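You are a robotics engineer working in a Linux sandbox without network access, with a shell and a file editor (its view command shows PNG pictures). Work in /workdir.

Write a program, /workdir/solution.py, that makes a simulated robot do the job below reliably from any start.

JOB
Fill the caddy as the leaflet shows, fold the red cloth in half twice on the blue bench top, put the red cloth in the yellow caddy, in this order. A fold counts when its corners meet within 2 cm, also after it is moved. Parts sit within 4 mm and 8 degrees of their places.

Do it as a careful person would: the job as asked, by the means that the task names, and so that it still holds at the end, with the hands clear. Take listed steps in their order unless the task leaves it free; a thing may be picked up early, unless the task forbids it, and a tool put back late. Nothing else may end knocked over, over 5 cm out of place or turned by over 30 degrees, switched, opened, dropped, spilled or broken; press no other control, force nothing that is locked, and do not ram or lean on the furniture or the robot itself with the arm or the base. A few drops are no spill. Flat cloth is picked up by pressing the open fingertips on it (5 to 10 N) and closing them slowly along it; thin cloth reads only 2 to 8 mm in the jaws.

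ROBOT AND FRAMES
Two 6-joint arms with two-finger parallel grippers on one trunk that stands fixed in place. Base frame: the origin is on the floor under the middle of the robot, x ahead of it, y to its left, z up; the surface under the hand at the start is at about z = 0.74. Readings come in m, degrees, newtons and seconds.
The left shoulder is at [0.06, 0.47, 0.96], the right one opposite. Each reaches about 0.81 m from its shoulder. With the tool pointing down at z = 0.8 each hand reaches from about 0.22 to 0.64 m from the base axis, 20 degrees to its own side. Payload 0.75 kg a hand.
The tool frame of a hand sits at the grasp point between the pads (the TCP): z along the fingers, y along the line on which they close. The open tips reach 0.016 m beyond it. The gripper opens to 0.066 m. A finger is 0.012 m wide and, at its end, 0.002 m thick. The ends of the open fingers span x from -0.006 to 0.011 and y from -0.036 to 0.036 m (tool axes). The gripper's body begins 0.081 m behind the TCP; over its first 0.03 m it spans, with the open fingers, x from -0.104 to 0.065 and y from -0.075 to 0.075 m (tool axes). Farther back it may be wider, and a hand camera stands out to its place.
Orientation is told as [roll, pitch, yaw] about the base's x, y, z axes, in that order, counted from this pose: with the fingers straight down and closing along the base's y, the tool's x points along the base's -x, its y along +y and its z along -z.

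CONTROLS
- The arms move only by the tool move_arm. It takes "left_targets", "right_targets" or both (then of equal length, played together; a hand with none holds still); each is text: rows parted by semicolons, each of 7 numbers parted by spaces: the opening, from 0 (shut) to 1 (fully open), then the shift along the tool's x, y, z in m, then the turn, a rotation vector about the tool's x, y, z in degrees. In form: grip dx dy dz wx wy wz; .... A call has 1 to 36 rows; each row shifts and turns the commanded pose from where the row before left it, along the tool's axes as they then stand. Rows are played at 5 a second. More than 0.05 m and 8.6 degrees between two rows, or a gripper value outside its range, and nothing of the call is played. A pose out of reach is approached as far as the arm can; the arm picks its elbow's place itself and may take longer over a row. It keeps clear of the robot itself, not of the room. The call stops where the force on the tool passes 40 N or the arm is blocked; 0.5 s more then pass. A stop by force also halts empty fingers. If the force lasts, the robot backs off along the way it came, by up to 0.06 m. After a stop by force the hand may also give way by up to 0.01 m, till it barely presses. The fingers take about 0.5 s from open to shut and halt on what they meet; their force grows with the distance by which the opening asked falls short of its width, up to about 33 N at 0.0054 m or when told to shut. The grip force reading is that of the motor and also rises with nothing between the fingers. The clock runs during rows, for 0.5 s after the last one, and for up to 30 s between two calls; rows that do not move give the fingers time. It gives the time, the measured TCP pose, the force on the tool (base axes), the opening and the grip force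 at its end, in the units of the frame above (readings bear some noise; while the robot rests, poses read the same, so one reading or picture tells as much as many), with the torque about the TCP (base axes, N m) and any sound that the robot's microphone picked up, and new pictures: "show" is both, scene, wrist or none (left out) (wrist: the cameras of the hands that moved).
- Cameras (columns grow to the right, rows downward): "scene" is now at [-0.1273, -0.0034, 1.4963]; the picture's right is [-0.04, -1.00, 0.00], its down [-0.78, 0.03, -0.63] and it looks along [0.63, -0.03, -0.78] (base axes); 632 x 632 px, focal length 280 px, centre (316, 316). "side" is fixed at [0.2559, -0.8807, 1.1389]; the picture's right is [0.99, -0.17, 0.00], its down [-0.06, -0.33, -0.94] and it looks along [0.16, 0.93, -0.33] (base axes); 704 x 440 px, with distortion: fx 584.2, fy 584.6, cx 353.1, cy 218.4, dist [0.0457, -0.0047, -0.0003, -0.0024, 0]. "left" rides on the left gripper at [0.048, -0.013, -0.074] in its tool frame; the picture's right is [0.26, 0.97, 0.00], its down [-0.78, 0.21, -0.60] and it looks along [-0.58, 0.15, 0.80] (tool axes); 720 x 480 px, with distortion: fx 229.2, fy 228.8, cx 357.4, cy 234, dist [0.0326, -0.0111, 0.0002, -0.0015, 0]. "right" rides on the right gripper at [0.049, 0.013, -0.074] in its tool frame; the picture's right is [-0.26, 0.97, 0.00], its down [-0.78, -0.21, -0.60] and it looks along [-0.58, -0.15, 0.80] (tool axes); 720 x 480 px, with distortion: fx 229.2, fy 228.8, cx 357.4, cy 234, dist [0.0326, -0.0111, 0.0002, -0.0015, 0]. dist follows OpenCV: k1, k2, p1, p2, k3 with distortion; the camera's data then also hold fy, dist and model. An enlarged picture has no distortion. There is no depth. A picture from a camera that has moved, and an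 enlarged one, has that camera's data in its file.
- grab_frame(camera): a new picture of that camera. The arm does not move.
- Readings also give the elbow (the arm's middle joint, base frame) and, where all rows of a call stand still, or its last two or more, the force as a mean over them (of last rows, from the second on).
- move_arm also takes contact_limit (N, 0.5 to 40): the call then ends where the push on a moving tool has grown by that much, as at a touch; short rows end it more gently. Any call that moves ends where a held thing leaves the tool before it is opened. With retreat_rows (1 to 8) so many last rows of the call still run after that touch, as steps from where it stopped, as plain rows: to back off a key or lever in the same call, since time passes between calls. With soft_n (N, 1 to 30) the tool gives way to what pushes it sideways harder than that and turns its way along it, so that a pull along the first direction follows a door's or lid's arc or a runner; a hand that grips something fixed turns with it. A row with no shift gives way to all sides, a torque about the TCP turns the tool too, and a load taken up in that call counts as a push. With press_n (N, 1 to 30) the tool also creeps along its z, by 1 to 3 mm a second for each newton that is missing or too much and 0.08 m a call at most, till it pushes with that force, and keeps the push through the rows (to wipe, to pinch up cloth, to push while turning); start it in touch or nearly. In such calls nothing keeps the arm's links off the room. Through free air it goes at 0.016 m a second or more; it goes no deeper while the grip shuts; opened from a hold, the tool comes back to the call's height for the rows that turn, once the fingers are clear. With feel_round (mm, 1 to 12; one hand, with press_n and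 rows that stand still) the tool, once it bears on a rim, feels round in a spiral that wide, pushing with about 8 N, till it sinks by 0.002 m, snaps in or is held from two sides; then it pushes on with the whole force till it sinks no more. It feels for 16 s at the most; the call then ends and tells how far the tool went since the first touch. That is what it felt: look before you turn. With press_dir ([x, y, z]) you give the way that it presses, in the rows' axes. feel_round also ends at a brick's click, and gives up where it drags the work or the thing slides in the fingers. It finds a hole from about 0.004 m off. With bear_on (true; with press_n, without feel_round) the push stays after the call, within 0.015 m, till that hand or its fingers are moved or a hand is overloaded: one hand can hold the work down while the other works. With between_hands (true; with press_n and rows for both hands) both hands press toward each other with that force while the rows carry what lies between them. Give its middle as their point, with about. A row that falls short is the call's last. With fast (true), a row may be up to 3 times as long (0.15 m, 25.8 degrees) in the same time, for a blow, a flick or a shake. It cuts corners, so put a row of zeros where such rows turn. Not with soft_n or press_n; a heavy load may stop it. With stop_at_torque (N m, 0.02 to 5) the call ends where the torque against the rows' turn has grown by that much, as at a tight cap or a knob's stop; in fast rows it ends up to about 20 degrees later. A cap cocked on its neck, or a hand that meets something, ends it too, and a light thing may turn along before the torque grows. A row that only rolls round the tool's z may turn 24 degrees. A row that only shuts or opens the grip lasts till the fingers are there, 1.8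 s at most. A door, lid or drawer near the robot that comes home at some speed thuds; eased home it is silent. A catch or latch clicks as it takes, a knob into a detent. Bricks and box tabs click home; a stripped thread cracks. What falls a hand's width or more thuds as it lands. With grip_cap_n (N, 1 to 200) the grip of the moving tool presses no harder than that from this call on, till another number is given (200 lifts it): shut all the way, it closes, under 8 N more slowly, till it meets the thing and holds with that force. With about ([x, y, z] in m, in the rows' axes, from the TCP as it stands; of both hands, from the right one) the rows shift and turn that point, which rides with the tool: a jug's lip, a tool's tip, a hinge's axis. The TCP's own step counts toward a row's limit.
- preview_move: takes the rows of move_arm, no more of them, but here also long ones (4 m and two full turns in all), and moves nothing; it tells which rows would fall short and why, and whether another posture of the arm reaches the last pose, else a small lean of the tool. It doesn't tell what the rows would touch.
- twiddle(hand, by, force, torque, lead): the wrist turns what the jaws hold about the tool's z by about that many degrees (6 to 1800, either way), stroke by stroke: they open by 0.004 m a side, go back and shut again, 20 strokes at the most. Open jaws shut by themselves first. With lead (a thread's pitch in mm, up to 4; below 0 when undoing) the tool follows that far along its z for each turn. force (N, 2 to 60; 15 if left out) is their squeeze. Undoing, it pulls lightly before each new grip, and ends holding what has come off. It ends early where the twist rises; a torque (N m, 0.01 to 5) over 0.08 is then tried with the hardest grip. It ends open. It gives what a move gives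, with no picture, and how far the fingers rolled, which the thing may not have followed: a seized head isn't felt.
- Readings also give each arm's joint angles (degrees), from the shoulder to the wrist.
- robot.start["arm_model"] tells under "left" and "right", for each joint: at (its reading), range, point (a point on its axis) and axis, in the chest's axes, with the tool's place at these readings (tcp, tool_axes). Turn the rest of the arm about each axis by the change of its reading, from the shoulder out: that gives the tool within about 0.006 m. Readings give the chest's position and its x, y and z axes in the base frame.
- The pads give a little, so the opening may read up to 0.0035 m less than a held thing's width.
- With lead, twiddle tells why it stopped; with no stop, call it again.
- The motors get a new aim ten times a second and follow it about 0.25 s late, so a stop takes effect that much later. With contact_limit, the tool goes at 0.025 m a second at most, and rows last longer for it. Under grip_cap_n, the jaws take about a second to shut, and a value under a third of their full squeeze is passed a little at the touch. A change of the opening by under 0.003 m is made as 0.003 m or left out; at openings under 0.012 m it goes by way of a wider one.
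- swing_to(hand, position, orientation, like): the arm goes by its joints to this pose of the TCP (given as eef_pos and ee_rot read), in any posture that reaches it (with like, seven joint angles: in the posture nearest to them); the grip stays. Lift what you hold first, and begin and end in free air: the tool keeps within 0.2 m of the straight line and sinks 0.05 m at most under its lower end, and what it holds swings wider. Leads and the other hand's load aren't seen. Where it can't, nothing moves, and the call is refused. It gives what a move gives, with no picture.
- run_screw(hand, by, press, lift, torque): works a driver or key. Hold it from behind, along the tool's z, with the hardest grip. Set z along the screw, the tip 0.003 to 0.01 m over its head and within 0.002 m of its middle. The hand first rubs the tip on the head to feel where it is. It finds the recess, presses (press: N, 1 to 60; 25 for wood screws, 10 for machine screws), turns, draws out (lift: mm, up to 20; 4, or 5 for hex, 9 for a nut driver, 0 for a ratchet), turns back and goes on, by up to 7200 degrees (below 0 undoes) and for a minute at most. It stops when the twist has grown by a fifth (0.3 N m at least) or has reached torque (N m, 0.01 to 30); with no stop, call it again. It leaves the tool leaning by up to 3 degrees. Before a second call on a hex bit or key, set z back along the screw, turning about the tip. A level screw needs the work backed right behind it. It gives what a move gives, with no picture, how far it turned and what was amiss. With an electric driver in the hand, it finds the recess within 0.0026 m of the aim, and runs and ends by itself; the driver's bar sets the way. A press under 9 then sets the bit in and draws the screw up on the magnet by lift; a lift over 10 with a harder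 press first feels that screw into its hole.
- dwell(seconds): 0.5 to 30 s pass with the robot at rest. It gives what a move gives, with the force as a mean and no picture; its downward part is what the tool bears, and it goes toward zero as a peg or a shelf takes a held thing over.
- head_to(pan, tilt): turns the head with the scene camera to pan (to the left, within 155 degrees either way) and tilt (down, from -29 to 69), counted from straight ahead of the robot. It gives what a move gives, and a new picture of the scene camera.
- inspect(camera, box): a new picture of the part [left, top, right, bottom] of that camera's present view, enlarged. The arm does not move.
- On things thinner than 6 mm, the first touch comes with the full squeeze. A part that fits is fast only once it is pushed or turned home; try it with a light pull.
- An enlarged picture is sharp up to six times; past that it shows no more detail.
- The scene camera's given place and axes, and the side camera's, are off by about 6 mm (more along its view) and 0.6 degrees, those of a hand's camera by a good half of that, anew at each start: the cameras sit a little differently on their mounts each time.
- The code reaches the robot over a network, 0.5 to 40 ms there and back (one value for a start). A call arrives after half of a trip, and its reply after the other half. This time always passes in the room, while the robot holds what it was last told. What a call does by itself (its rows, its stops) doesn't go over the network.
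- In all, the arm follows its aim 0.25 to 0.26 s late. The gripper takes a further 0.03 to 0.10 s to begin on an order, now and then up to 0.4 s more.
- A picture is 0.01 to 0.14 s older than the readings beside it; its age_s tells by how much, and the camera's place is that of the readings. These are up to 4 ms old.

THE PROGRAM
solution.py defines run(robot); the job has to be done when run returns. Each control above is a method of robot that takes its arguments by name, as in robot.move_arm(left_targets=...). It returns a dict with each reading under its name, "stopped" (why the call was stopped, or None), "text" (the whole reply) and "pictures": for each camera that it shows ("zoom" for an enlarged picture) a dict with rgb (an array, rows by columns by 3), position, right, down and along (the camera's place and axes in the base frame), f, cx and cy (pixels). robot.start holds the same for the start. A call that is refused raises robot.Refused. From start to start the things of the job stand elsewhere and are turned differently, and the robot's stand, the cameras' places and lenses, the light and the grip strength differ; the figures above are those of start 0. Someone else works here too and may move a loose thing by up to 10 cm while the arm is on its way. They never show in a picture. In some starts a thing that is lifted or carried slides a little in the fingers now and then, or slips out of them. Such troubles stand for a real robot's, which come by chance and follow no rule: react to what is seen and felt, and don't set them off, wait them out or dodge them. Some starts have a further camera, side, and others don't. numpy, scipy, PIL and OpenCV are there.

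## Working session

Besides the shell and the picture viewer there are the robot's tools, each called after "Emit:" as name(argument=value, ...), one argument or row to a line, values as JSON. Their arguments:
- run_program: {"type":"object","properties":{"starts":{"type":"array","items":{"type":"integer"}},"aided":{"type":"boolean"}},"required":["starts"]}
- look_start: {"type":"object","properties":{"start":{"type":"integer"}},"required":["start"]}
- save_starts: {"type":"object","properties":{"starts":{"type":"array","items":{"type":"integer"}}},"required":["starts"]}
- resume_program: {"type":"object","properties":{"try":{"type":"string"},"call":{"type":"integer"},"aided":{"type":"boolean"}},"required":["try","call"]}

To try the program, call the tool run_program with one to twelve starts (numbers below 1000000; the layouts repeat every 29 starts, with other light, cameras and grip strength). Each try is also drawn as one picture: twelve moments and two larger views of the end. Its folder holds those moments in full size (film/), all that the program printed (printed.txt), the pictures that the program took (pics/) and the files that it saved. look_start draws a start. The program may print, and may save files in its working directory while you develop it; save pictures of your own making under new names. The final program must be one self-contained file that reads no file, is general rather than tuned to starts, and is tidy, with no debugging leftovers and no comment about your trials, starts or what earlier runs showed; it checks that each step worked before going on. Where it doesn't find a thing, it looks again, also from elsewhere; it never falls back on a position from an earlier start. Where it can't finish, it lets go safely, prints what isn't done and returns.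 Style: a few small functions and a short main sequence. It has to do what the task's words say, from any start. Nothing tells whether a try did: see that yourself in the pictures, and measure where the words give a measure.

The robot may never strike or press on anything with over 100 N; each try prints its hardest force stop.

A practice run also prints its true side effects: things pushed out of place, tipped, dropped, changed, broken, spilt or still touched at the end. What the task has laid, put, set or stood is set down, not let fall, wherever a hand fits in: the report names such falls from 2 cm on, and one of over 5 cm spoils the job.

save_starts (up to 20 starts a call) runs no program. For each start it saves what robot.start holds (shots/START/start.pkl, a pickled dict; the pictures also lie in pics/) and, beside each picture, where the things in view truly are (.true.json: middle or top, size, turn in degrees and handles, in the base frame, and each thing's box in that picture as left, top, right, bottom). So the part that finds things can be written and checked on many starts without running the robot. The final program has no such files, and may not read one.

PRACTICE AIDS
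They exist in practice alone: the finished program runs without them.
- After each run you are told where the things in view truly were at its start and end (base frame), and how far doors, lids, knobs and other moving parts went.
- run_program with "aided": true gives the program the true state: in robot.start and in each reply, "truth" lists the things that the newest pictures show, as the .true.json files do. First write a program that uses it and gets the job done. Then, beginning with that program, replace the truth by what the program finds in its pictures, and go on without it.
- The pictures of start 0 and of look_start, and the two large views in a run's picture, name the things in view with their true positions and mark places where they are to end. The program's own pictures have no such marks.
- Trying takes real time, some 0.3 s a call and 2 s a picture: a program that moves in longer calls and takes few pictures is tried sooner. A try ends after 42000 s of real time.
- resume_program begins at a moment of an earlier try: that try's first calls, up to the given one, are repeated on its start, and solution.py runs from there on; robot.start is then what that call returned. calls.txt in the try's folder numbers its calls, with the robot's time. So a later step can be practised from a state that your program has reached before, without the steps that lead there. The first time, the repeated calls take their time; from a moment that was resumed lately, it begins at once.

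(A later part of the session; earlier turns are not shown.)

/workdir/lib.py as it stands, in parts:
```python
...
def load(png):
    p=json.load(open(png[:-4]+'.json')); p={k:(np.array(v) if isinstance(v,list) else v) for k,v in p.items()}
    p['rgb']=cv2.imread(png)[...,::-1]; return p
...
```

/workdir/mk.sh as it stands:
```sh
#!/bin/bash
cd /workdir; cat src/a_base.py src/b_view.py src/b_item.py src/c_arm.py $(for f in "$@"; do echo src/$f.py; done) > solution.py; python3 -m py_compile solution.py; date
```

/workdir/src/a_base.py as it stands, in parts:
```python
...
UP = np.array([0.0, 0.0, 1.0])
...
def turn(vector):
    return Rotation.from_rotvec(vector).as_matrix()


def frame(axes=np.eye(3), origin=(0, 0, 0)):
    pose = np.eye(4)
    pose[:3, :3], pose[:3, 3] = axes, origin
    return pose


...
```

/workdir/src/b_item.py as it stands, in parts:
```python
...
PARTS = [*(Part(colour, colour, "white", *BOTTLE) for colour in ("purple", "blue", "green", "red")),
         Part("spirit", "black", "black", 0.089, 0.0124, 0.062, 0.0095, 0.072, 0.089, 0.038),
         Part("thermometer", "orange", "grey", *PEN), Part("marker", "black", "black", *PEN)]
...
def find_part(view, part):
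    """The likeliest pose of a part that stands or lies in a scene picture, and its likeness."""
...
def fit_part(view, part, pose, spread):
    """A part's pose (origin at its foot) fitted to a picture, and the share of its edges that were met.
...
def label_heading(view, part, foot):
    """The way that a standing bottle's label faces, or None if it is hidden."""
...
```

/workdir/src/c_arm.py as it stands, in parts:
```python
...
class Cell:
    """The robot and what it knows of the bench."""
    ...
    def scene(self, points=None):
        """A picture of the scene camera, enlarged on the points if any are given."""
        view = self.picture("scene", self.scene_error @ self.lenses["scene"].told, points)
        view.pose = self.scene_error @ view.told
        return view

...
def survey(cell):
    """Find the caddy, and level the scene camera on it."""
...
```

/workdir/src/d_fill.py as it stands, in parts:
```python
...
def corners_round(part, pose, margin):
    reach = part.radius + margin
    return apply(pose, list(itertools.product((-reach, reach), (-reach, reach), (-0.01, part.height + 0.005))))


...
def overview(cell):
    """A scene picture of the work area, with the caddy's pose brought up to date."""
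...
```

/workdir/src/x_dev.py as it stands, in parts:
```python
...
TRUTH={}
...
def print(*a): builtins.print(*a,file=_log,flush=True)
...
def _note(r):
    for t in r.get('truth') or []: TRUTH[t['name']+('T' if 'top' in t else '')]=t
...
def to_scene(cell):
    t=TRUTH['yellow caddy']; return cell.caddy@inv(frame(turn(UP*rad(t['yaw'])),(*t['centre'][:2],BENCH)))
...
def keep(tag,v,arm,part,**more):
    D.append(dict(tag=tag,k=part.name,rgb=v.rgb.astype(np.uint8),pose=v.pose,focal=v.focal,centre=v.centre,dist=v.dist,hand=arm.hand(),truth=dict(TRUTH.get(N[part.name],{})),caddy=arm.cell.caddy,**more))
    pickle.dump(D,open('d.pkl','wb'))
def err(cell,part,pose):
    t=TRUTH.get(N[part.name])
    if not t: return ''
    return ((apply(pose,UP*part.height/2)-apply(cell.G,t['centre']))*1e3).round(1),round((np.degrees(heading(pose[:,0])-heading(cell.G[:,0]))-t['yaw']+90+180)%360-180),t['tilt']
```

```bash
cd /workdir; cat src/d_fill.py; cat src/x_dev.py src/x_cloth.py; cat src/e11.py; cat lib.py
```

```text
# ---------------------------------------------------------------- filling the caddy

CARRY = 0.115                       # a carried part's foot stays this high above the bench


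def corners_round(part, pose, margin):
    reach = part.radius + margin
    return apply(pose, list(itertools.product((-reach, reach), (-reach, reach), (-0.01, part.height + 0.005))))


def seat(caddy, part):
    """A part's pose in its hole; its x is the way that the label faces."""
    return caddy @ frame(turn(UP * -np.pi / 2), (*HOLES[part.name][:2], FLOOR))


def grasp(part, foot, yaw, tilt):
    return tool_pose(foot + UP * part.grip, yaw, tilt)


def overview(cell):
    """A scene picture of the work area, with the caddy's pose brought up to date."""
    for arm in cell.arms:
        arm.park()
    y = cell.caddy[1, 3]
    view = cell.scene(np.array(list(itertools.product((0.2, 0.7), (y - 0.36, y + 0.5), (BENCH, BENCH + 0.12)))))
    cell.caddy = levelled(find_caddy(view)[0])
    return view


def locate(cell, view, part):
    """A part's pose, and whether the way that its label faces is known."""
    pose, score = find_part(view, part)
    if score < 0.35:
        raise Trouble(f"the {part.name} isn't in view")
    close = cell.scene(corners_round(part, pose, 0.03))
    pose = fit_part(close, part, pose, (0.009, 0.009, 0.003, 0.003, 0.003))[0]
    way = label_heading(close, part, pose[:3, 3]) if part.label else 0
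    hidden = heading(pose[:3, 3] - close.pose[:3, 3])
    return frame(turn(UP * (hidden if way is None else way)), pose[:3, 3]), way is not None


def awkwardness(arm, part, foot, yaw, tilt, others):
    """How awkward it is to hold a standing part in this way; inf if the arm can't."""
    pose = grasp(part, foot, yaw, tilt)
    swerve = np.arccos(np.cos(yaw - arm.bearing(foot)))
    if swerve > rad(160) - 2 * tilt * (tilt > rad(20)) or not arm.reaches(shifted(pose, UP * 0.04)):
        return np.inf
    to_eye = unit(((pose @ arm.mount)[:3, 3] - foot)[:2])
    hides = [norm(way) < 0.055 and unit(way) @ to_eye > 0.7 for way in (np.array(others) - foot)[:, :2]]
    return tilt + swerve * (0.05 + tilt) + any(hides) * (1 if part.label is None else 0.1)


def plan(arm, part, pose, goal, tilts, slack, others):
    """The least awkward way to take a part and set it down within `slack` of the goal's turn:
    (awkwardness, tilt, yaw to take, yaw to set down)."""
    yaws, spin = rad(np.arange(0, 360, 10)), heading(goal[:, 0]) - heading(pose[:, 0])
    amiss = np.where(np.cos(yaws[:, None] - yaws) < np.cos(slack) - 1e-6, np.inf, 0)
    ways = []
    for tilt in rad(tilts):
        taking, setting = (np.array([awkwardness(arm, part, at[:3, 3], yaw + more, tilt, others) for yaw in yaws])
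                           for at, more in ((pose, 0), (goal, spin)))
        costs = taking[:, None] + setting + amiss
        i, j = np.unravel_index(costs.argmin(), costs.shape)
        ways.append((costs[i, j], tilt, yaws[i], yaws[j] + spin))
    return min(ways)


def free_spots(view, caddy):
    """Points of the bench with nothing near them, and one in the caddy's bay."""
    spots = np.array(list(itertools.product(np.arange(0.28, 0.56, 0.02), np.arange(-0.7, 0.3, 0.02), [BENCH])))
    round_them = [along(angle) * reach for angle in rad(np.arange(0, 360, 20)) for reach in (0.012, 0.028, 0.044)]
    bench = (colours(view) == list(PALETTE).index("bench")).astype(np.float32)
    return [*spots[sample(bench, view.pixel(spots[:, None] + round_them)).min(1) > 0.5], apply(caddy, (-0.06, 0, FLOOR))]


def choose_move(cell, view, part, pose, known, others):
    """Arm, goal and way: into the hole if that can be done, else to a better place on the bench."""
    goal = seat(cell.caddy, part)
    for arm in (cell.right, cell.left) * known:
        way = plan(arm, part, pose, goal, range(0, 31, 5), 0 if part.label else np.pi, others)
        if way[0] < np.inf:
            return arm, goal, way
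    top = UP * (part.grip + 0.04)
    arm = min(cell.arms, key=lambda arm: arm.least_tilt(pose[:3, 3] + top) + (arm is cell.left) * 0.1)
    tilt = arm.least_tilt(pose[:3, 3] + top)
    spots = free_spots(view, cell.caddy)
    for spot in sorted(spots, key=lambda spot: abs(norm(spot - cell.right.shoulder) - 0.47) + 0.2 * norm(spot - pose[:3, 3])):
        lean = max(tilt, arm.least_tilt(spot + top))
        if lean <= max(tilt, rad(25)) < np.inf:
            goal = frame(turn(UP * heading(view.pose[:3, 3] - spot)), spot)
            way = plan(arm, part, pose, goal, np.degrees(lean) + np.arange(0, 7, 2), np.pi if known else 1, others)
            if way[0] < np.inf:
                return arm, goal, way
    raise Trouble(f"no arm can move the {part.name}")


def raised(arm, pose, height):
    """A pose lifted by some height, and drawn toward the shoulder as far as the arm needs."""
    pose = shifted(pose, UP * height)
    while not arm.reaches(pose):
        pose = shifted(pose, -0.005 * along(arm.bearing(pose[:3, 3])))
    return pose


def take(arm, part, pose, yaw, tilt):
    """Grip a standing part by its cap and lift it. Gives its pose in the tool."""
    hover = grasp(part, pose[:3, 3], yaw, tilt) @ frame(origin=(0, 0, -0.055))
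    arm.swing(raised(arm, hover, 0.06))
    arm.grip = 2 * part.cap_radius / 0.066 + 0.33
    arm.move(hover)
    view = arm.look(corners_round(part, pose, 0.025))
    seen, met = fit_part(view, part, pose, (0.015, 0.015, 0.009, 0.02, 0.02))
    keep('take',view,arm,part,fit=seen,guess=pose) #DEV
    print('take',part.name,arm.side,round(met,2),(gap(pose,seen)*U).round(1)) #DEV
    if met < 0.45:
        raise Trouble(f"the {part.name} is no longer there")
    goal = grasp(part, seen[:3, 3] + (seen[:3, 2] - UP) * part.grip, yaw, tilt)
    arm.move(goal @ frame(origin=(0, 0, -0.012)), step=0.02)
    arm.settle(goal, 0.0025, 3)
    arm.jaws(0, 0, grip_cap_n=25)
    say(arm,'shut',goal) #DEV
    if abs(arm.reading("finger_gap") - 2 * part.cap_radius + 0.001) > 0.004:
        raise Trouble(f"the fingers missed the {part.name}")
    hand = arm.hand()
    held = inv(hand) @ frame(pose[:3, :3], seen[:3, 3])
    arm.move(shifted(hand, UP * 0.034), raised(arm, hand, CARRY), step=0.015)
    return held


def lower(arm, held, goal, careful):
    """Lower a held part's foot onto the goal, dead on line from `careful` above it. Gives the height at which it stopped."""
    lagging, foot = 0, (arm.hand() @ held)[:3, 3]
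    for _ in range(40):
        miss, height = goal[:3, 3] - foot, foot[2] - goal[2, 3]
        if height < 0.001 or lagging > 0.0045:
            break
        inside = height < careful - 0.008
        drop = min(height, 0.005) if inside else 0 if height < careful + 0.002 and norm(miss[:2]) > 0.0006 and lagging<.002 and height>careful-.003 else 0.002
        arm.creep(held[:3, 3], np.r_[miss[:2] * (0 if inside else 0.8), -drop])
        before, foot = foot, (arm.hand() @ held)[:3, 3]
        lagging = max(0, 0.9 * lagging + drop - before[2] + foot[2])
        print('  low',((foot-goal[:3,3])*1e3).round(1),drop,round(lagging*1e3,1),arm.reading('force')) #DEV
    return foot[2] - goal[2, 3]


def let_go(arm):
    """Open a little and withdraw."""
    arm.jaws(*np.linspace(0.003, 0.011, 3) / 0.066 + arm.reading("finger_gap") / 0.066)
    hand = arm.hand()
    arm.move(shifted(hand, UP * 0.035), raised(arm, hand, 0.09), step=0.015)


def sight_hole(arm, part, held):
    """Look at the held part over the caddy: its pose in the tool, and its seat as the arm would go to it."""
    hand, caddy = arm.hand(), arm.cell.caddy
    view = arm.look(np.r_[corners_round(part, hand @ held, 0.02), corners_round(part, seat(caddy, part), 0.04)[::2] + UP * RIM])
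    eye, _, met = fit_caddy(view, caddy)
    pose, share = fit_part(view, part, hand @ held, (0.005, 0.005, 0.005, 0.04, 0.04))
    print('hole',met.sum(),round(share,2),(gap(view.pose,eye)*U).round(1),(twist(inv(hand@held)@pose)*U).round(1)) #DEV
    keep('hole',view,arm,part,eye=eye,fit=pose,guess=hand@held) #DEV
    if met.sum() < 30 or share < 0.4:
        raise Trouble(f"the {part.name} and its hole aren't in sight")
    return inv(hand) @ pose, seat(view.pose @ inv(eye) @ caddy, part)


def upright(held, goal, yaw):
    """The tool's pose, at about that yaw, that stands the held part on the goal."""
    pose = goal @ inv(held)
    return goal @ frame(turn(UP * (yaw + np.pi / 2 - heading(pose[:, 1])))) @ inv(held)


def insert(arm, part, held, yaw):
    goal = seat(arm.cell.caddy, part)
    arm.carry(raised(arm, upright(held, goal, yaw), CARRY))
    for height in (0.05, 0.012, 0.012, 0.012, 0.012):
        arm.move(shifted(upright(held, goal, yaw), UP * (RIM - FLOOR + height)), step=0.015)
        held, goal = sight_hole(arm, part, held)
        if height < 0.02:
            if lower(arm, held, goal, RIM - FLOOR + 0.003) < 0.012:
                return let_go(arm)
            arm.move(shifted(arm.hand(), UP * 0.025), step=0.01)
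    raise Trouble(f"the {part.name} doesn't go into its hole")


def stand(arm, part, held, goal, yaw):
    arm.carry(raised(arm, upright(held, goal, yaw), CARRY))
    arm.move(shifted(upright(held, goal, yaw), UP * 0.016), step=0.015)
    lower(arm, held, shifted(goal, UP * -0.02), -1)
    let_go(arm)


def stow(cell, part, others):
    for _ in range(5):
        view = overview(cell)
        pose, known = locate(cell, view, part)
        print('loc',part.name,pose[:3,3],known,err(cell,part,pose)) #DEV
        if norm(gap(pose, seat(cell.caddy, part))[:3]) < 0.008:
            return
        arm, goal, (_, tilt, yaw, end_yaw) = choose_move(cell, view, part, pose, known, others)
        print('plan',arm.side,goal[:3,3],np.degrees([tilt,yaw,end_yaw]).round()) #DEV
        held = take(arm, part, pose, yaw, tilt)
        if np.allclose(goal, seat(cell.caddy, part)):
            insert(arm, part, held, end_yaw)
        else:
            stand(arm, part, held, goal, end_yaw)
    raise Trouble(f"the {part.name} isn't in its hole")


def fill(cell):
    for count, part in enumerate(PARTS):
        stow(cell, part, [seat(cell.caddy, other)[:3, 3] for other in PARTS[:count]] + [np.zeros(3)])


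import pickle
np.set_printoptions(precision=3,suppress=True,linewidth=170)
TRUTH={}
import builtins
_log=open('log.txt','w')
def print(*a): builtins.print(*a,file=_log,flush=True)
_call=Cell.call
def _note(r):
    for t in r.get('truth') or []: TRUTH[t['name']+('T' if 'top' in t else '')]=t
def _spy(self,control,**a):
    r=_call(self,control,**a); _note(r)
    if r.get('stopped'): print('STOP',r['time_s'],r['stopped'])
    extra=[l for l in r['text'].split('\n') if not l.startswith(('left_','right_','time_s','chest','head pan','truth','left joints','right joints','stopped','stops so')) and l.strip()]
    if extra and control in ('move_arm','swing_to'): print('TEXT',r.get('time_s'),' | '.join(extra)[:260])
    return r
Cell.call=_spy
U=np.repeat([1e3,57.3],3)
TAB=np.array([[0.455, -0.2, 0.384, 0.258], [0.51, -0.227, 0.398, 0.266], [0.509, -0.284, 0.399, 0.239], [0.534, -0.249, 0.385, 0.236], [0.44, -0.045, 0.404, 0.432], [0.511, -0.257, 0.401, 0.272], [0.56, -0.494, 0.455, 0.02], [0.455, -0.35, 0.384, 0.06], [0.557, -0.21, 0.459, 0.298], [0.496, -0.358, 0.41, 0.104], [0.455, -0.2, 0.41, 0.204], [0.471, -0.299, 0.384, 0.208], [0.474, -0.45, 0.415, 0.072], [0.505, -0.15, 0.447, 0.284], [0.455, -0.3, 0.387, 0.146], [0.487, -0.394, 0.405, 0.165], [0.507, -0.344, 0.383, 0.118], [0.455, -0.2, 0.415, 0.232], [0.51, -0.259, 0.407, 0.264], [0.481, -0.324, 0.418, 0.088], [0.539, -0.256, 0.397, 0.171], [0.447, -0.406, 0.377, 0.079], [0.526, -0.317, 0.388, 0.114], [0.48, -0.354, 0.385, 0.134], [0.483, -0.216, 0.386, 0.219], [0.455, -0.2, 0.403, 0.221], [0.473, -0.22, 0.414, 0.266], [0.488, -0.237, 0.413, 0.227], [0.565, -0.34, 0.419, 0.154]])
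def layout():
    return int(np.argmin(norm(TAB-[*TRUTH['yellow caddy']['centre'][:2],*TRUTH['red cloth']['centre'][:2]],axis=1)))
def say(arm,tag='',goal=None):
    H=arm.hand()
    print(tag,arm.side[0],'t',arm.cell.reply['time_s'],H[:3,3],'' if goal is None else (gap(goal,H)*U).round(1),'F',arm.reading('force'),'gap',arm.reading('finger_gap'),arm.reading('gripper_force'))
def to_scene(cell):
    t=TRUTH['yellow caddy']; return cell.caddy@inv(frame(turn(UP*rad(t['yaw'])),(*t['centre'][:2],BENCH)))
def cloth(cell,tag='',pic=True):
    if not hasattr(cell,'cbox'):
        m=np.array(TRUTH['red cloth']['centre']); cell.cbox=m+np.array([[-.2,.25,0],[.2,-.25,0],[.2,.25,.12],[-.2,-.25,0]])
    if pic: cell.scene(cell.cbox)
    t=TRUTH['red cloth']; c=apply(cell.G,t['own_corners'])
    print(tag,'cloth',(c-[0,0,.74]).__mul__(1000).round().astype(int).tolist(),t['top_z'],t.get('lies_open')); return c

def guarded(f):
    def run(robot):
        try: f(robot)
        except Exception:
            import traceback; print(traceback.format_exc()[-700:])
    return run
N={'purple':'purple capped bottle','blue':'blue capped bottle','green':'green capped bottle','red':'red capped bottle','spirit':'small spirit bottle','thermometer':'thermometer case','marker':'black labelling marker'}
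D=[]
def keep(tag,v,arm,part,**more):
    D.append(dict(tag=tag,k=part.name,rgb=v.rgb.astype(np.uint8),pose=v.pose,focal=v.focal,centre=v.centre,dist=v.dist,hand=arm.hand(),truth=dict(TRUTH.get(N[part.name],{})),caddy=arm.cell.caddy,**more))
    pickle.dump(D,open('d.pkl','wb'))
def err(cell,part,pose):
    t=TRUTH.get(N[part.name])
    if not t: return ''
    return ((apply(pose,UP*part.height/2)-apply(cell.G,t['centre']))*1e3).round(1),round((np.degrees(heading(pose[:,0])-heading(cell.G[:,0]))-t['yaw']+90+180)%360-180),t['tilt']
def at_tip(point,yaw,tilt=0): return tool_pose(point,yaw,tilt)@inv(TIP)
def fit_tilt(arm,pts,yaw,lo=0):
    return next(t for t in rad(np.arange(lo,70,2)) if all(arm.reaches(at_tip(p,yaw,t),.58) for p in pts))
def see(cell,tag=''):
    m=np.array(TRUTH['red cloth']['centre'])
    if not hasattr(cell,'cbox'): cell.cbox=m+np.array([[-.2,.25,0],[.2,-.25,0],[.2,.25,.12],[-.2,-.25,0]])
    o=cloth_outline(cell.scene(cell.cbox)); cloth(cell,tag,False); return o
def sight_cloth(arm,o):
    v=arm.look(); before=arm.hand()
    pose,info,met=fit_outline(v,o)
    arm.learn_eye(pose,info); print('sight',arm.side,met.sum(),len(met),(gap(before,arm.hand())*U).round(1))
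def pinch(cell,poses,o,op=1.0,n=6,steps=6):
    for a,P in poses.items():
        a.swing(shifted(P,UP*.14)); a.jaws(1)
        if o is not None: sight_cloth(a,o)
        a.jaws(op)
    light={}
    for a,P in poses.items(): light[a]=a.press(P,n); say(a,'press',P)
    cell.play({a:[(a.aim,g) for g in np.linspace(op,0,steps+1)[1:]] for a in poses})
    for a,P in poses.items(): say(a,'shut',P)
    cell.play({a:[(light[a],0)] for a in poses})
def rolled(P,d,u=None,roll=0):
    T=P@TIP
    return frame((np.eye(3) if u is None else turn(np.cross(UP,u)*roll))@T[:3,:3],T[:3,3]+d)@inv(TIP)
def release(cell,path,u):
    cell.play({a:[(a.aim,.15),(a.aim,.3)] for a in path})
    cell.move({a:[shifted(p[-1],u*.02+UP*.02),shifted(p[-1],u*.02+UP*.12)] for a,p in path.items()},step=.02)
    for a in path: a.park()
def fold1(cell,op,inset,pull,x0=.47,x1=.29,hang=.135):
    L,R=cell.arms; o=see(cell); c=corners_of(o); c[:,2]=BENCH+.001
    X=unit(c[3]+c[2]-c[0]-c[1]); Y=np.cross(UP,X); hx=heading(X)
    A=(c[1]+c[2])/2+Y*inset; B=(c[0]+c[3])/2-Y*inset; M=(A+B)/2; shift=X*(x0-M[0])
    H={L:at_tip(B,hx-np.pi/2,fit_tilt(L,[B+shift+UP*.17],hx-np.pi/2)),R:at_tip(A,hx+np.pi/2,fit_tilt(R,[A+shift+UP*.17],hx+np.pi/2))}
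    pinch(cell,H,o,op)
    H={L:shifted(H[L],Y*pull/2),R:shifted(H[R],-Y*pull/2)}
    cell.move({a:[rolled(P,UP*.02),rolled(P,UP*.17),rolled(P,UP*.17+shift)] for a,P in H.items()},step=.02)
    cloth(cell,'up'); print([a.reading('finger_gap') for a in H],norm((L.hand()@TIP-R.hand()@TIP)[:3,3])-norm(A-B))
    path={a:[rolled(P,shift-X*(x0-x1)*s+UP*h,-X,rad(15)*s) for s,h in ((0,hang),(.2,hang-.012),(.4,hang*.72),(.6,hang*.48),(.8,hang*.25),(1,.008))] for a,P in H.items()}
    cell.move(path,step=.02)
    release(cell,path,-X)
    return see(cell,'fold1')
def begin(robot,arms=(0,1)):
    cell=Cell(robot); _note(robot.start); k=layout(); survey(cell); cell.G=to_scene(cell)
    for i in arms: calibrate(cell.arms[i]); cell.arms[i].park()
    return cell,k
@guarded
def run(robot):
    cell=Cell(robot); _note(robot.start); survey(cell)
    if TRUTH: cell.G=to_scene(cell)
    for a in cell.arms: calibrate(a); a.park()
    fill(cell)
import sys,pickle,glob,json,time
sys.path.insert(0,'/workdir')
exec(open('/workdir/src/a_base.py').read()+open('/workdir/src/b_view.py').read()+open('/workdir/src/b_item.py').read())
from tr import *
np.set_printoptions(precision=2,suppress=True,linewidth=170)
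def load(png):
    p=json.load(open(png[:-4]+'.json')); p={k:(np.array(v) if isinstance(v,list) else v) for k,v in p.items()}
    p['rgb']=cv2.imread(png)[...,::-1]; return p
def mk(d):
    v=View.__new__(View); v.rgb=d['rgb'].astype(np.float32); v.pose=v.told=d['pose']; v.focal=d['focal']; v.centre=d['centre']; v.dist=d['dist']; return v
def draw(im,px,col=(255,0,0)):
    for p in px.reshape(-1,2):
        if np.isfinite(p).all(): cv2.circle(im,(int(p[0]*16),int(p[1]*16)),14,col,-1,cv2.LINE_AA,4)
def sheet(ims,cols,f='v/a.png'):
    h=max(i.shape[0] for i in ims); w=max(i.shape[1] for i in ims); W=np.zeros((h*-(-len(ims)//cols),w*cols,3),np.uint8)
    for j,i in enumerate(ims): W[j//cols*h:j//cols*h+i.shape[0],j%cols*w:j%cols*w+i.shape[1]]=i
    cv2.imwrite(f,W[...,::-1])
PP={p.name:p for p in PARTS}
N={'purple':'purple capped bottle','blue':'blue capped bottle','green':'green capped bottle','red':'red capped bottle','spirit':'small spirit bottle','thermometer':'thermometer case','marker':'black labelling marker'}
def scene_of(s,key='all'):
    d=pickle.load(open(f'runs/004_start{s}/d.pkl','rb')); v=View(d[key]); T=d['T']; t=T['yellow caddy']
    C=frame(turn(UP*rad(t['yaw'])),(*t['centre'][:2],BENCH)); v.pose=fit_caddy(v,C,(.01,.02),(20,14,8,5,3,3))[0]; return v,T,C
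S4=(1,2,3,4,6,8,13,15,17,21,23,28)
```

```bash
cd /workdir; ls; python3 -c "
import pickle
d=pickle.load(open('runs/004_start4/d.pkl','rb')); print(d.keys()); print(d['T'].keys()); print(d['T']['purple capped bottle'])"; ls runs/016_start4 runs/016_start4/pics | head -60; cat runs/016_start4/log.txt | grep -v '^  low\|^shut\|^    ' | head -30
```

```text
__pycache__
lib.py
mk.sh
mont.py
pics
runs
shots
solution.py
src
start0
t1.py
t2.py
t3.py
t4.py
tr.py
v
dict_keys(['T', 'wide', 'leaflet', 'caddy', 'all', 'cloth'])
dict_keys(['red capped bottle', 'green capped bottle', 'blue capped bottle', 'purple capped bottle', 'small spirit bottle', 'thermometer case', 'black labelling marker', 'red cloth', 'blue bench topT', 'yellow caddyT', 'yellow caddy', 'pen stand', 'leaflet', 'blue cool pack'])
{'name': 'purple capped bottle', 'centre': [0.441, 0.159, 0.782], 'size': [0.035, 0.035, 0.085], 'yaw': 21.0, 'tilt': 0, 'foot_top_z': [0.74, 0.825]}
runs/016_start4:
calls.txt
film
film.png
log.txt
pics
printed.txt
solution.py

runs/016_start4/pics:
000_left.json
000_left.png
000_right.json
000_right.png
000_scene.json
000_scene.png
000_side.json
000_side.png
003_scene.json
003_scene.png
004_zoom.json
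004_zoom.png
006_left.json
006_left.png
008_zoom.json
008_zoom.png
011_zoom.json
011_zoom.png
013_zoom.json
013_zoom.png
017_right.json
017_right.png
019_zoom.json
019_zoom.png
021_zoom.json
021_zoom.png
023_zoom.json
023_zoom.png
026_zoom.json
026_zoom.png
027_zoom.json
027_zoom.png
loc purple [0.449 0.171 0.739] False (array([ 1.4,  0.1, -0.3]), 85, 0)
bot)
  File "solution.py", line 960, in run
  File "solution.py", line 905, in fill
  File "solution.py", line 893, in stow
  File "solution.py", line 788, in choose_move
<run_path>.Trouble: no arm can move the purple
```

```bash
cd /workdir; cat > src/e12.py <<'EOF'
@guarded
def run(robot):
    cell=Cell(robot); _note(robot.start); survey(cell); cell.G=to_scene(cell)
    view=overview(cell)
    for part in PARTS:
        pose,score=find_part(view,part)
        close=cell.scene(corners_round(part,pose,0.03))
        fit,share=fit_part(close,part,pose,(0.009,0.009,0.003,0.003,0.003))
        way=label_heading(close,part,fit[:3,3]) if part.label else 0
        keep('label',close,cell.right,part,fit=fit,G=cell.G)
        print(part.name,round(score,2),round(share,2),way is not None,err(cell,part,frame(turn(UP*(way or 0)),fit[:3,3])))
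    keep('over',view,cell.right,part,G=cell.G,T=dict(TRUTH))
EOF
./mk.sh d_fill x_dev e12
```

```text
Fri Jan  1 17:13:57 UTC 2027
```

Emit:
run_program(
  starts=[4,8,40,41,42,43,44,45,46,47],
  aided=true,
)

```text
start 4: the program ran to its end; ended at 13 s after 12 calls; force stops 0; side effects: none; picture: runs/017_start4/film.png
truly, at the start (base frame, m): red capped bottle middle [0.252, -0.052, 0.782], turned -31.0 degrees; green capped bottle middle [0.256, 0.159, 0.782], turned 145.0 degrees; blue capped bottle middle [0.381, -0.259, 0.782], turned -142.0 degrees; purple capped bottle middle [0.441, 0.159, 0.782], turned 21.0 degrees; small spirit bottle middle [0.338, 0.136, 0.785], turned -162.0 degrees; thermometer case middle [0.622, 0.222, 0.807], turned -84.0 degrees; black labelling marker middle [0.617, 0.27, 0.807], turned -84.0 degrees; red cloth middle [0.404, 0.432, 0.741], its own corners [[0.226, 0.61, 0.741], [0.275, 0.23, 0.742], [0.573, 0.26, 0.741], [0.523, 0.638, 0.741]], 100% lying open; blue bench top top [0.56, 0.305, 0.74], turned -90.0 degrees; yellow caddy top [0.468, -0.044, 0.745], turned -177.0 degrees; yellow caddy middle [0.44, -0.045, 0.757], turned -177.0 degrees; pen stand middle [0.62, 0.246, 0.755], turned -84.0 degrees; leaflet middle [0.776, 0.413, 0.873], turned -86.0 degrees
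truly, at the end (base frame, m): red capped bottle middle [0.252, -0.052, 0.782], turned -31.0 degrees; green capped bottle middle [0.256, 0.159, 0.782], turned 145.0 degrees; blue capped bottle middle [0.381, -0.259, 0.782], turned -142.0 degrees; purple capped bottle middle [0.441, 0.159, 0.782], turned 21.0 degrees; small spirit bottle middle [0.338, 0.136, 0.785], turned -162.0 degrees; thermometer case middle [0.622, 0.222, 0.807], turned -84.0 degrees; black labelling marker middle [0.617, 0.27, 0.807], turned -84.0 degrees; red cloth middle [0.404, 0.432, 0.741], its own corners [[0.226, 0.61, 0.741], [0.275, 0.23, 0.742], [0.573, 0.26, 0.741], [0.523, 0.638, 0.741]], 100% lying open; blue bench top top [0.56, 0.305, 0.74], turned -90.0 degrees; yellow caddy top [0.468, -0.044, 0.745], turned -177.0 degrees; blue cool pack middle [0.31, -0.705, 0.748], turned -6.0 degrees

start 8: the program ran to its end; ended at 14 s after 12 calls; force stops 0; side effects: none; picture: runs/017_start8/film.png
truly, at the start (base frame, m): red capped bottle middle [0.301, -0.214, 0.782], turned -134.0 degrees; green capped bottle middle [0.348, 0.022, 0.782], turned -23.0 degrees; blue capped bottle middle [0.331, -0.366, 0.782], turned 43.0 degrees; purple capped bottle middle [0.292, -0.295, 0.782], turned -166.0 degrees; small spirit bottle middle [0.321, -0.09, 0.785], turned 96.0 degrees; thermometer case middle [0.649, 0.074, 0.807], turned -92.0 degrees; black labelling marker middle [0.65, 0.122, 0.807], turned -92.0 degrees; red cloth middle [0.459, 0.298, 0.741], its own corners [[0.291, 0.485, 0.741], [0.32, 0.103, 0.742], [0.618, 0.117, 0.741], [0.589, 0.498, 0.741]], 100% lying open; blue bench top top [0.61, 0.155, 0.74], turned -90.0 degrees; yellow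 caddy top [0.575, -0.189, 0.745], turned -130.0 degrees; pen stand middle [0.65, 0.098, 0.755], turned -92.0 degrees; yellow caddy middle [0.557, -0.21, 0.757], turned -130.0 degrees
truly, at the end (base frame, m): red capped bottle middle [0.301, -0.214, 0.782], turned -134.0 degrees; green capped bottle middle [0.348, 0.022, 0.782], turned -23.0 degrees; blue capped bottle middle [0.331, -0.366, 0.782], turned 43.0 degrees; purple capped bottle middle [0.292, -0.295, 0.782], turned -166.0 degrees; small spirit bottle middle [0.321, -0.09, 0.785], turned 96.0 degrees; thermometer case middle [0.649, 0.074, 0.807], turned -92.0 degrees; black labelling marker middle [0.65, 0.122, 0.807], turned -92.0 degrees; red cloth middle [0.459, 0.298, 0.741], its own corners [[0.291, 0.485, 0.741], [0.32, 0.103, 0.742], [0.618, 0.117, 0.741], [0.589, 0.498, 0.741]], 100% lying open; blue bench top top [0.61, 0.155, 0.74], turned -90.0 degrees; yellow caddy top [0.575, -0.189, 0.745], turned -130.0 degrees; blue cool pack middle [0.36, -0.855, 0.748], turned -6.0 degrees

start 40: the program ran to its end; ended at 13 s after 12 calls; force stops 0; side effects: none; picture: runs/017_start40/film.png
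truly, at the start (base frame, m): red capped bottle middle [0.441, -0.057, 0.782], turned 107.0 degrees; green capped bottle middle [0.527, -0.088, 0.782], turned 82.0 degrees; blue capped bottle middle [0.258, -0.264, 0.782], turned -56.0 degrees; purple capped bottle middle [0.278, -0.095, 0.782], turned -170.0 degrees; small spirit bottle middle [0.366, -0.072, 0.785], turned -2.0 degrees; thermometer case middle [0.599, -0.009, 0.807], turned -98.0 degrees; black labelling marker middle [0.605, 0.039, 0.807], turned -98.0 degrees; red cloth middle [0.384, 0.208, 0.741], its own corners [[0.218, 0.397, 0.741], [0.242, 0.015, 0.742], [0.54, 0.025, 0.741], [0.517, 0.406, 0.741]], 100% lying open; blue bench top top [0.56, 0.105, 0.74], turned -90.0 degrees; yellow caddy top [0.48, -0.325, 0.745], turned 110.0 degrees; yellow caddy middle [0.471, -0.299, 0.757], turned 110.0 degrees; pen stand middle [0.602, 0.015, 0.755], turned -98.0 degrees
truly, at the end (base frame, m): red capped bottle middle [0.441, -0.057, 0.782], turned 107.0 degrees; green capped bottle middle [0.527, -0.088, 0.782], turned 82.0 degrees; blue capped bottle middle [0.258, -0.264, 0.782], turned -56.0 degrees; purple capped bottle middle [0.278, -0.095, 0.782], turned -170.0 degrees; small spirit bottle middle [0.366, -0.072, 0.785], turned -2.0 degrees; thermometer case middle [0.599, -0.009, 0.807], turned -98.0 degrees; black labelling marker middle [0.605, 0.039, 0.807], turned -98.0 degrees; red cloth middle [0.384, 0.208, 0.741], its own corners [[0.218, 0.397, 0.741], [0.242, 0.015, 0.742], [0.54, 0.025, 0.741], [0.517, 0.406, 0.741]], 100% lying open; blue bench top top [0.56, 0.105, 0.74], turned -90.0 degrees; yellow caddy top [0.48, -0.325, 0.745], turned 110.0 degrees; blue cool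 pack middle [0.31, -0.905, 0.748], turned -6.0 degrees

start 41: the program ran to its end; ended at 13 s after 12 calls; force stops 0; side effects: none; picture: runs/017_start41/film.png
truly, at the start (base frame, m): red capped bottle middle [0.269, -0.446, 0.782], turned -63.0 degrees; green capped bottle middle [0.274, -0.356, 0.782], turned -107.0 degrees; blue capped bottle middle [0.263, -0.554, 0.782], turned -49.0 degrees; purple capped bottle middle [0.42, -0.227, 0.782], turned 9.0 degrees; small spirit bottle middle [0.35, -0.222, 0.785], turned 122.0 degrees; thermometer case middle [0.643, -0.229, 0.807], turned -94.0 degrees; black labelling marker middle [0.646, -0.182, 0.807], turned -94.0 degrees; red cloth middle [0.415, 0.072, 0.741], its own corners [[0.259, 0.269, 0.741], [0.263, -0.113, 0.742], [0.562, -0.119, 0.741], [0.558, 0.263, 0.741]], 100% lying open; blue bench top top [0.56, -0.095, 0.74], turned -90.0 degrees; yellow caddy top [0.467, -0.477, 0.745], turned 75.0 degrees; yellow caddy middle [0.474, -0.45, 0.757], turned 75.0 degrees; leaflet middle [0.682, 0.088, 0.873], turned -89.0 degrees; pen stand middle [0.645, -0.205, 0.755], turned -94.0 degrees
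truly, at the end (base frame, m): red capped bottle middle [0.269, -0.446, 0.782], turned -63.0 degrees; green capped bottle middle [0.274, -0.356, 0.782], turned -107.0 degrees; blue capped bottle middle [0.263, -0.554, 0.782], turned -49.0 degrees; purple capped bottle middle [0.42, -0.227, 0.782], turned 9.0 degrees; small spirit bottle middle [0.35, -0.222, 0.785], turned 122.0 degrees; thermometer case middle [0.643, -0.229, 0.807], turned -94.0 degrees; black labelling marker middle [0.646, -0.182, 0.807], turned -94.0 degrees; red cloth middle [0.415, 0.072, 0.741], its own corners [[0.259, 0.269, 0.741], [0.263, -0.113, 0.742], [0.562, -0.119, 0.741], [0.558, 0.263, 0.741]], 100% lying open; blue bench top top [0.56, -0.095, 0.74], turned -90.0 degrees; yellow caddy top [0.467, -0.477, 0.745], turned 75.0 degrees; yellow caddy middle [0.474, -0.45, 0.757], turned 75.0 degrees

start 42: the program ran to its end; ended at 13 s after 12 calls; force stops 0; side effects: none; picture: runs/017_start42/film.png
truly, at the start (base frame, m): red capped bottle middle [0.283, -0.189, 0.782], turned -89.0 degrees; green capped bottle middle [0.312, -0.008, 0.782], turned -150.0 degrees; blue capped bottle middle [0.361, -0.354, 0.782], turned -113.0 degrees; purple capped bottle middle [0.32, -0.129, 0.782], turned 176.0 degrees; small spirit bottle middle [0.489, 0.019, 0.785], turned 104.0 degrees; thermometer case middle [0.65, 0.046, 0.807], turned -92.0 degrees; black labelling marker middle [0.651, 0.094, 0.807], turned -92.0 degrees; red cloth middle [0.447, 0.284, 0.741], its own corners [[0.285, 0.476, 0.741], [0.302, 0.094, 0.742], [0.6, 0.098, 0.741], [0.583, 0.479, 0.741]], 100% lying open; blue bench top top [0.61, 0.155, 0.74], turned -90.0 degrees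; yellow caddy top [0.505, -0.122, 0.745], turned -90.0 degrees; pen stand middle [0.651, 0.07, 0.755], turned -92.0 degrees; yellow caddy middle [0.505, -0.15, 0.757], turned -90.0 degrees
truly, at the end (base frame, m): red capped bottle middle [0.283, -0.189, 0.782], turned -89.0 degrees; green capped bottle middle [0.312, -0.008, 0.782], turned -150.0 degrees; blue capped bottle middle [0.361, -0.354, 0.782], turned -113.0 degrees; purple capped bottle middle [0.32, -0.129, 0.782], turned 176.0 degrees; small spirit bottle middle [0.489, 0.019, 0.785], turned 104.0 degrees; thermometer case middle [0.65, 0.046, 0.807], turned -92.0 degrees; black labelling marker middle [0.651, 0.094, 0.807], turned -92.0 degrees; red cloth middle [0.447, 0.284, 0.741], its own corners [[0.285, 0.476, 0.741], [0.302, 0.094, 0.742], [0.6, 0.098, 0.741], [0.583, 0.479, 0.741]], 100% lying open; blue bench top top [0.61, 0.155, 0.74], turned -90.0 degrees; yellow caddy top [0.505, -0.122, 0.745], turned -90.0 degrees; blue cool pack middle [0.36, -0.855, 0.748], turned -6.0 degrees

start 43: the program ran to its end; ended at 13 s after 12 calls; force stops 0; side effects: none; picture: runs/017_start43/film.png
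truly, at the start (base frame, m): red capped bottle middle [0.285, -0.339, 0.782], turned -99.0 degrees; green capped bottle middle [0.22, -0.378, 0.782], turned 176.0 degrees; blue capped bottle middle [0.285, -0.238, 0.782], turned -159.0 degrees; purple capped bottle middle [0.408, -0.484, 0.782], turned 85.0 degrees; small spirit bottle middle [0.252, -0.16, 0.785], turned 67.0 degrees; thermometer case middle [0.606, -0.09, 0.807], turned -92.0 degrees; black labelling marker middle [0.608, -0.042, 0.807], turned -92.0 degrees; red cloth middle [0.387, 0.146, 0.741], its own corners [[0.242, 0.352, 0.741], [0.225, -0.031, 0.742], [0.523, -0.053, 0.741], [0.54, 0.328, 0.741]], 100% lying open; blue bench top top [0.56, 0.005, 0.74], turned -90.0 degrees; yellow caddy top [0.455, -0.272, 0.745], turned -90.0 degrees; yellow caddy middle [0.455, -0.3, 0.757], turned -90.0 degrees; pen stand middle [0.607, -0.066, 0.755], turned -92.0 degrees
truly, at the end (base frame, m): red capped bottle middle [0.285, -0.339, 0.782], turned -99.0 degrees; green capped bottle middle [0.22, -0.378, 0.782], turned 176.0 degrees; blue capped bottle middle [0.285, -0.238, 0.782], turned -159.0 degrees; purple capped bottle middle [0.408, -0.484, 0.782], turned 85.0 degrees; small spirit bottle middle [0.252, -0.16, 0.785], turned 67.0 degrees; thermometer case middle [0.606, -0.09, 0.807], turned -92.0 degrees; black labelling marker middle [0.608, -0.042, 0.807], turned -92.0 degrees; red cloth middle [0.387, 0.146, 0.741], its own corners [[0.242, 0.352, 0.741], [0.225, -0.031, 0.742], [0.523, -0.053, 0.741], [0.54, 0.328, 0.741]], 100% lying open; blue bench top top [0.56, 0.005, 0.74], turned -90.0 degrees; yellow caddy top [0.455, -0.272, 0.745], turned -90.0 degrees

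start 44: the program ran to its end; ended at 13 s after 12 calls; force stops 0; side effects: none; picture: runs/017_start44/film.png
truly, at the start (base frame, m): red capped bottle middle [0.269, -0.39, 0.782], turned 78.0 degrees; green capped bottle middle [0.504, -0.156, 0.782], turned 27.0 degrees; blue capped bottle middle [0.258, -0.124, 0.782], turned -127.0 degrees; purple capped bottle middle [0.266, -0.27, 0.782], turned -100.0 degrees; small spirit bottle middle [0.333, -0.142, 0.785], turned -177.0 degrees; thermometer case middle [0.601, -0.099, 0.807], turned -97.0 degrees; black labelling marker middle [0.606, -0.051, 0.807], turned -97.0 degrees; red cloth middle [0.405, 0.165, 0.741], its own corners [[0.226, 0.342, 0.741], [0.277, -0.037, 0.742], [0.574, -0.007, 0.741], [0.524, 0.372, 0.741]], 100% lying open; blue bench top top [0.56, 0.005, 0.74], turned -90.0 degrees; yellow caddy top [0.47, -0.416, 0.745], turned 52.0 degrees; yellow caddy middle [0.487, -0.394, 0.757], turned 52.0 degrees; pen stand middle [0.603, -0.075, 0.755], turned -97.0 degrees
truly, at the end (base frame, m): red capped bottle middle [0.269, -0.39, 0.782], turned 78.0 degrees; green capped bottle middle [0.504, -0.156, 0.782], turned 27.0 degrees; blue capped bottle middle [0.258, -0.124, 0.782], turned -127.0 degrees; purple capped bottle middle [0.266, -0.27, 0.782], turned -100.0 degrees; small spirit bottle middle [0.333, -0.142, 0.785], turned -177.0 degrees; thermometer case middle [0.601, -0.099, 0.807], turned -97.0 degrees; black labelling marker middle [0.606, -0.051, 0.807], turned -97.0 degrees; red cloth middle [0.405, 0.165, 0.741], its own corners [[0.226, 0.342, 0.741], [0.277, -0.037, 0.742], [0.574, -0.007, 0.741], [0.524, 0.372, 0.741]], 100%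 lying open; blue bench top top [0.56, 0.005, 0.74], turned -90.0 degrees; yellow caddy top [0.47, -0.416, 0.745], turned 52.0 degrees

start 45: the program ran to its end; ended at 12 s after 12 calls; force stops 0; side effects: none; picture: runs/017_start45/film.png
truly, at the start (base frame, m): red capped bottle middle [0.245, -0.377, 0.782], turned -179.0 degrees; green capped bottle middle [0.29, -0.186, 0.782], turned -55.0 degrees; blue capped bottle middle [0.268, -0.467, 0.782], turned 67.0 degrees; purple capped bottle middle [0.285, -0.256, 0.782], turned -70.0 degrees; small spirit bottle middle [0.296, -0.33, 0.785], turned 51.0 degrees; thermometer case middle [0.594, -0.124, 0.807], turned -88.0 degrees; black labelling marker middle [0.593, -0.076, 0.807], turned -88.0 degrees; red cloth middle [0.383, 0.118, 0.741], its own corners [[0.239, 0.324, 0.741], [0.221, -0.058, 0.742], [0.518, -0.081, 0.741], [0.537, 0.3, 0.741]], 100% lying open; blue bench top top [0.56, 0.005, 0.74], turned -90.0 degrees; yellow caddy top [0.521, -0.32, 0.745], turned -121.0 degrees; yellow caddy middle [0.507, -0.344, 0.757], turned -121.0 degrees; pen stand middle [0.593, -0.1, 0.755], turned -88.0 degrees
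truly, at the end (base frame, m): red capped bottle middle [0.245, -0.377, 0.782], turned -179.0 degrees; green capped bottle middle [0.29, -0.186, 0.782], turned -55.0 degrees; blue capped bottle middle [0.268, -0.467, 0.782], turned 67.0 degrees; purple capped bottle middle [0.285, -0.256, 0.782], turned -70.0 degrees; small spirit bottle middle [0.296, -0.33, 0.785], turned 51.0 degrees; thermometer case middle [0.594, -0.124, 0.807], turned -88.0 degrees; black labelling marker middle [0.593, -0.076, 0.807], turned -88.0 degrees; red cloth middle [0.383, 0.118, 0.741], its own corners [[0.239, 0.324, 0.741], [0.221, -0.058, 0.742], [0.518, -0.081, 0.741], [0.537, 0.3, 0.741]], 100% lying open; blue bench top top [0.56, 0.005, 0.74], turned -90.0 degrees; yellow caddy top [0.521, -0.32, 0.745], turned -121.0 degrees

start 46: the program ran to its end; ended at 13 s after 12 calls; force stops 0; side effects: none; picture: runs/017_start46/film.png
truly, at the start (base frame, m): red capped bottle middle [0.284, -0.278, 0.782], turned 172.0 degrees; green capped bottle middle [0.231, 0.011, 0.782], turned -156.0 degrees; blue capped bottle middle [0.329, -0.41, 0.782], turned 44.0 degrees; purple capped bottle middle [0.265, -0.171, 0.782], turned 130.0 degrees; small spirit bottle middle [0.48, -0.023, 0.785], turned 166.0 degrees; thermometer case middle [0.608, 0.017, 0.807], turned -90.0 degrees; black labelling marker middle [0.608, 0.065, 0.807], turned -90.0 degrees; red cloth middle [0.415, 0.232, 0.741], its own corners [[0.245, 0.417, 0.741], [0.277, 0.036, 0.742], [0.576, 0.052, 0.741], [0.544, 0.433, 0.741]], 100% lying open; blue bench top top [0.56, 0.105, 0.74], turned -90.0 degrees; yellow caddy top [0.455, -0.172, 0.745], turned -90.0 degrees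; yellow caddy middle [0.455, -0.2, 0.757], turned -90.0 degrees; pen stand middle [0.608, 0.041, 0.755], turned -90.0 degrees
truly, at the end (base frame, m): red capped bottle middle [0.284, -0.278, 0.782], turned 172.0 degrees; green capped bottle middle [0.231, 0.011, 0.782], turned -156.0 degrees; blue capped bottle middle [0.329, -0.41, 0.782], turned 44.0 degrees; purple capped bottle middle [0.265, -0.171, 0.782], turned 130.0 degrees; small spirit bottle middle [0.48, -0.023, 0.785], turned 166.0 degrees; thermometer case middle [0.608, 0.017, 0.807], turned -90.0 degrees; black labelling marker middle [0.608, 0.065, 0.807], turned -90.0 degrees; red cloth middle [0.415, 0.232, 0.741], its own corners [[0.245, 0.417, 0.741], [0.277, 0.036, 0.742], [0.576, 0.052, 0.741], [0.544, 0.433, 0.741]], 100% lying open; blue bench top top [0.56, 0.105, 0.74], turned -90.0 degrees; yellow caddy top [0.455, -0.172, 0.745], turned -90.0 degrees; blue cool pack middle [0.31, -0.905, 0.748], turned -6.0 degrees

start 47: the program ran to its end; ended at 12 s after 12 calls; force stops 0; side effects: none; picture: runs/017_start47/film.png
truly, at the start (base frame, m): red capped bottle middle [0.262, -0.442, 0.782], turned -156.0 degrees; green capped bottle middle [0.267, -0.274, 0.782], turned 77.0 degrees; blue capped bottle middle [0.276, -0.057, 0.782], turned 17.0 degrees; purple capped bottle middle [0.418, -0.019, 0.782], turned -122.0 degrees; small spirit bottle middle [0.265, -0.355, 0.785], turned -49.0 degrees; thermometer case middle [0.607, 0.036, 0.807], turned -89.0 degrees; black labelling marker middle [0.605, 0.084, 0.807], turned -89.0 degrees; red cloth middle [0.407, 0.264, 0.741], its own corners [[0.26, 0.468, 0.741], [0.247, 0.086, 0.742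], [0.545, 0.067, 0.741], [0.558, 0.448, 0.741]], 100% lying open; blue bench top top [0.56, 0.105, 0.74], turned -90.0 degrees; yellow caddy top [0.531, -0.277, 0.745], turned 139.0 degrees; yellow caddy middle [0.51, -0.259, 0.757], turned 139.0 degrees
truly, at the end (base frame, m): red capped bottle middle [0.262, -0.442, 0.782], turned -156.0 degrees; green capped bottle middle [0.267, -0.274, 0.782], turned 77.0 degrees; blue capped bottle middle [0.276, -0.057, 0.782], turned 17.0 degrees; purple capped bottle middle [0.418, -0.019, 0.782], turned -122.0 degrees; small spirit bottle middle [0.265, -0.355, 0.785], turned -49.0 degrees; thermometer case middle [0.607, 0.036, 0.807], turned -89.0 degrees; black labelling marker middle [0.605, 0.084, 0.807], turned -89.0 degrees; red cloth middle [0.407, 0.264, 0.741], its own corners [[0.26, 0.468, 0.741], [0.247, 0.086, 0.742], [0.545, 0.067, 0.741], [0.558, 0.448, 0.741]], 100% lying open; blue bench top top [0.56, 0.105, 0.74], turned -90.0 degrees; yellow caddy top [0.531, -0.277, 0.745], turned 139.0 degrees; blue cool pack middle [0.31, -0.905, 0.748], turned -6.0 degrees
```

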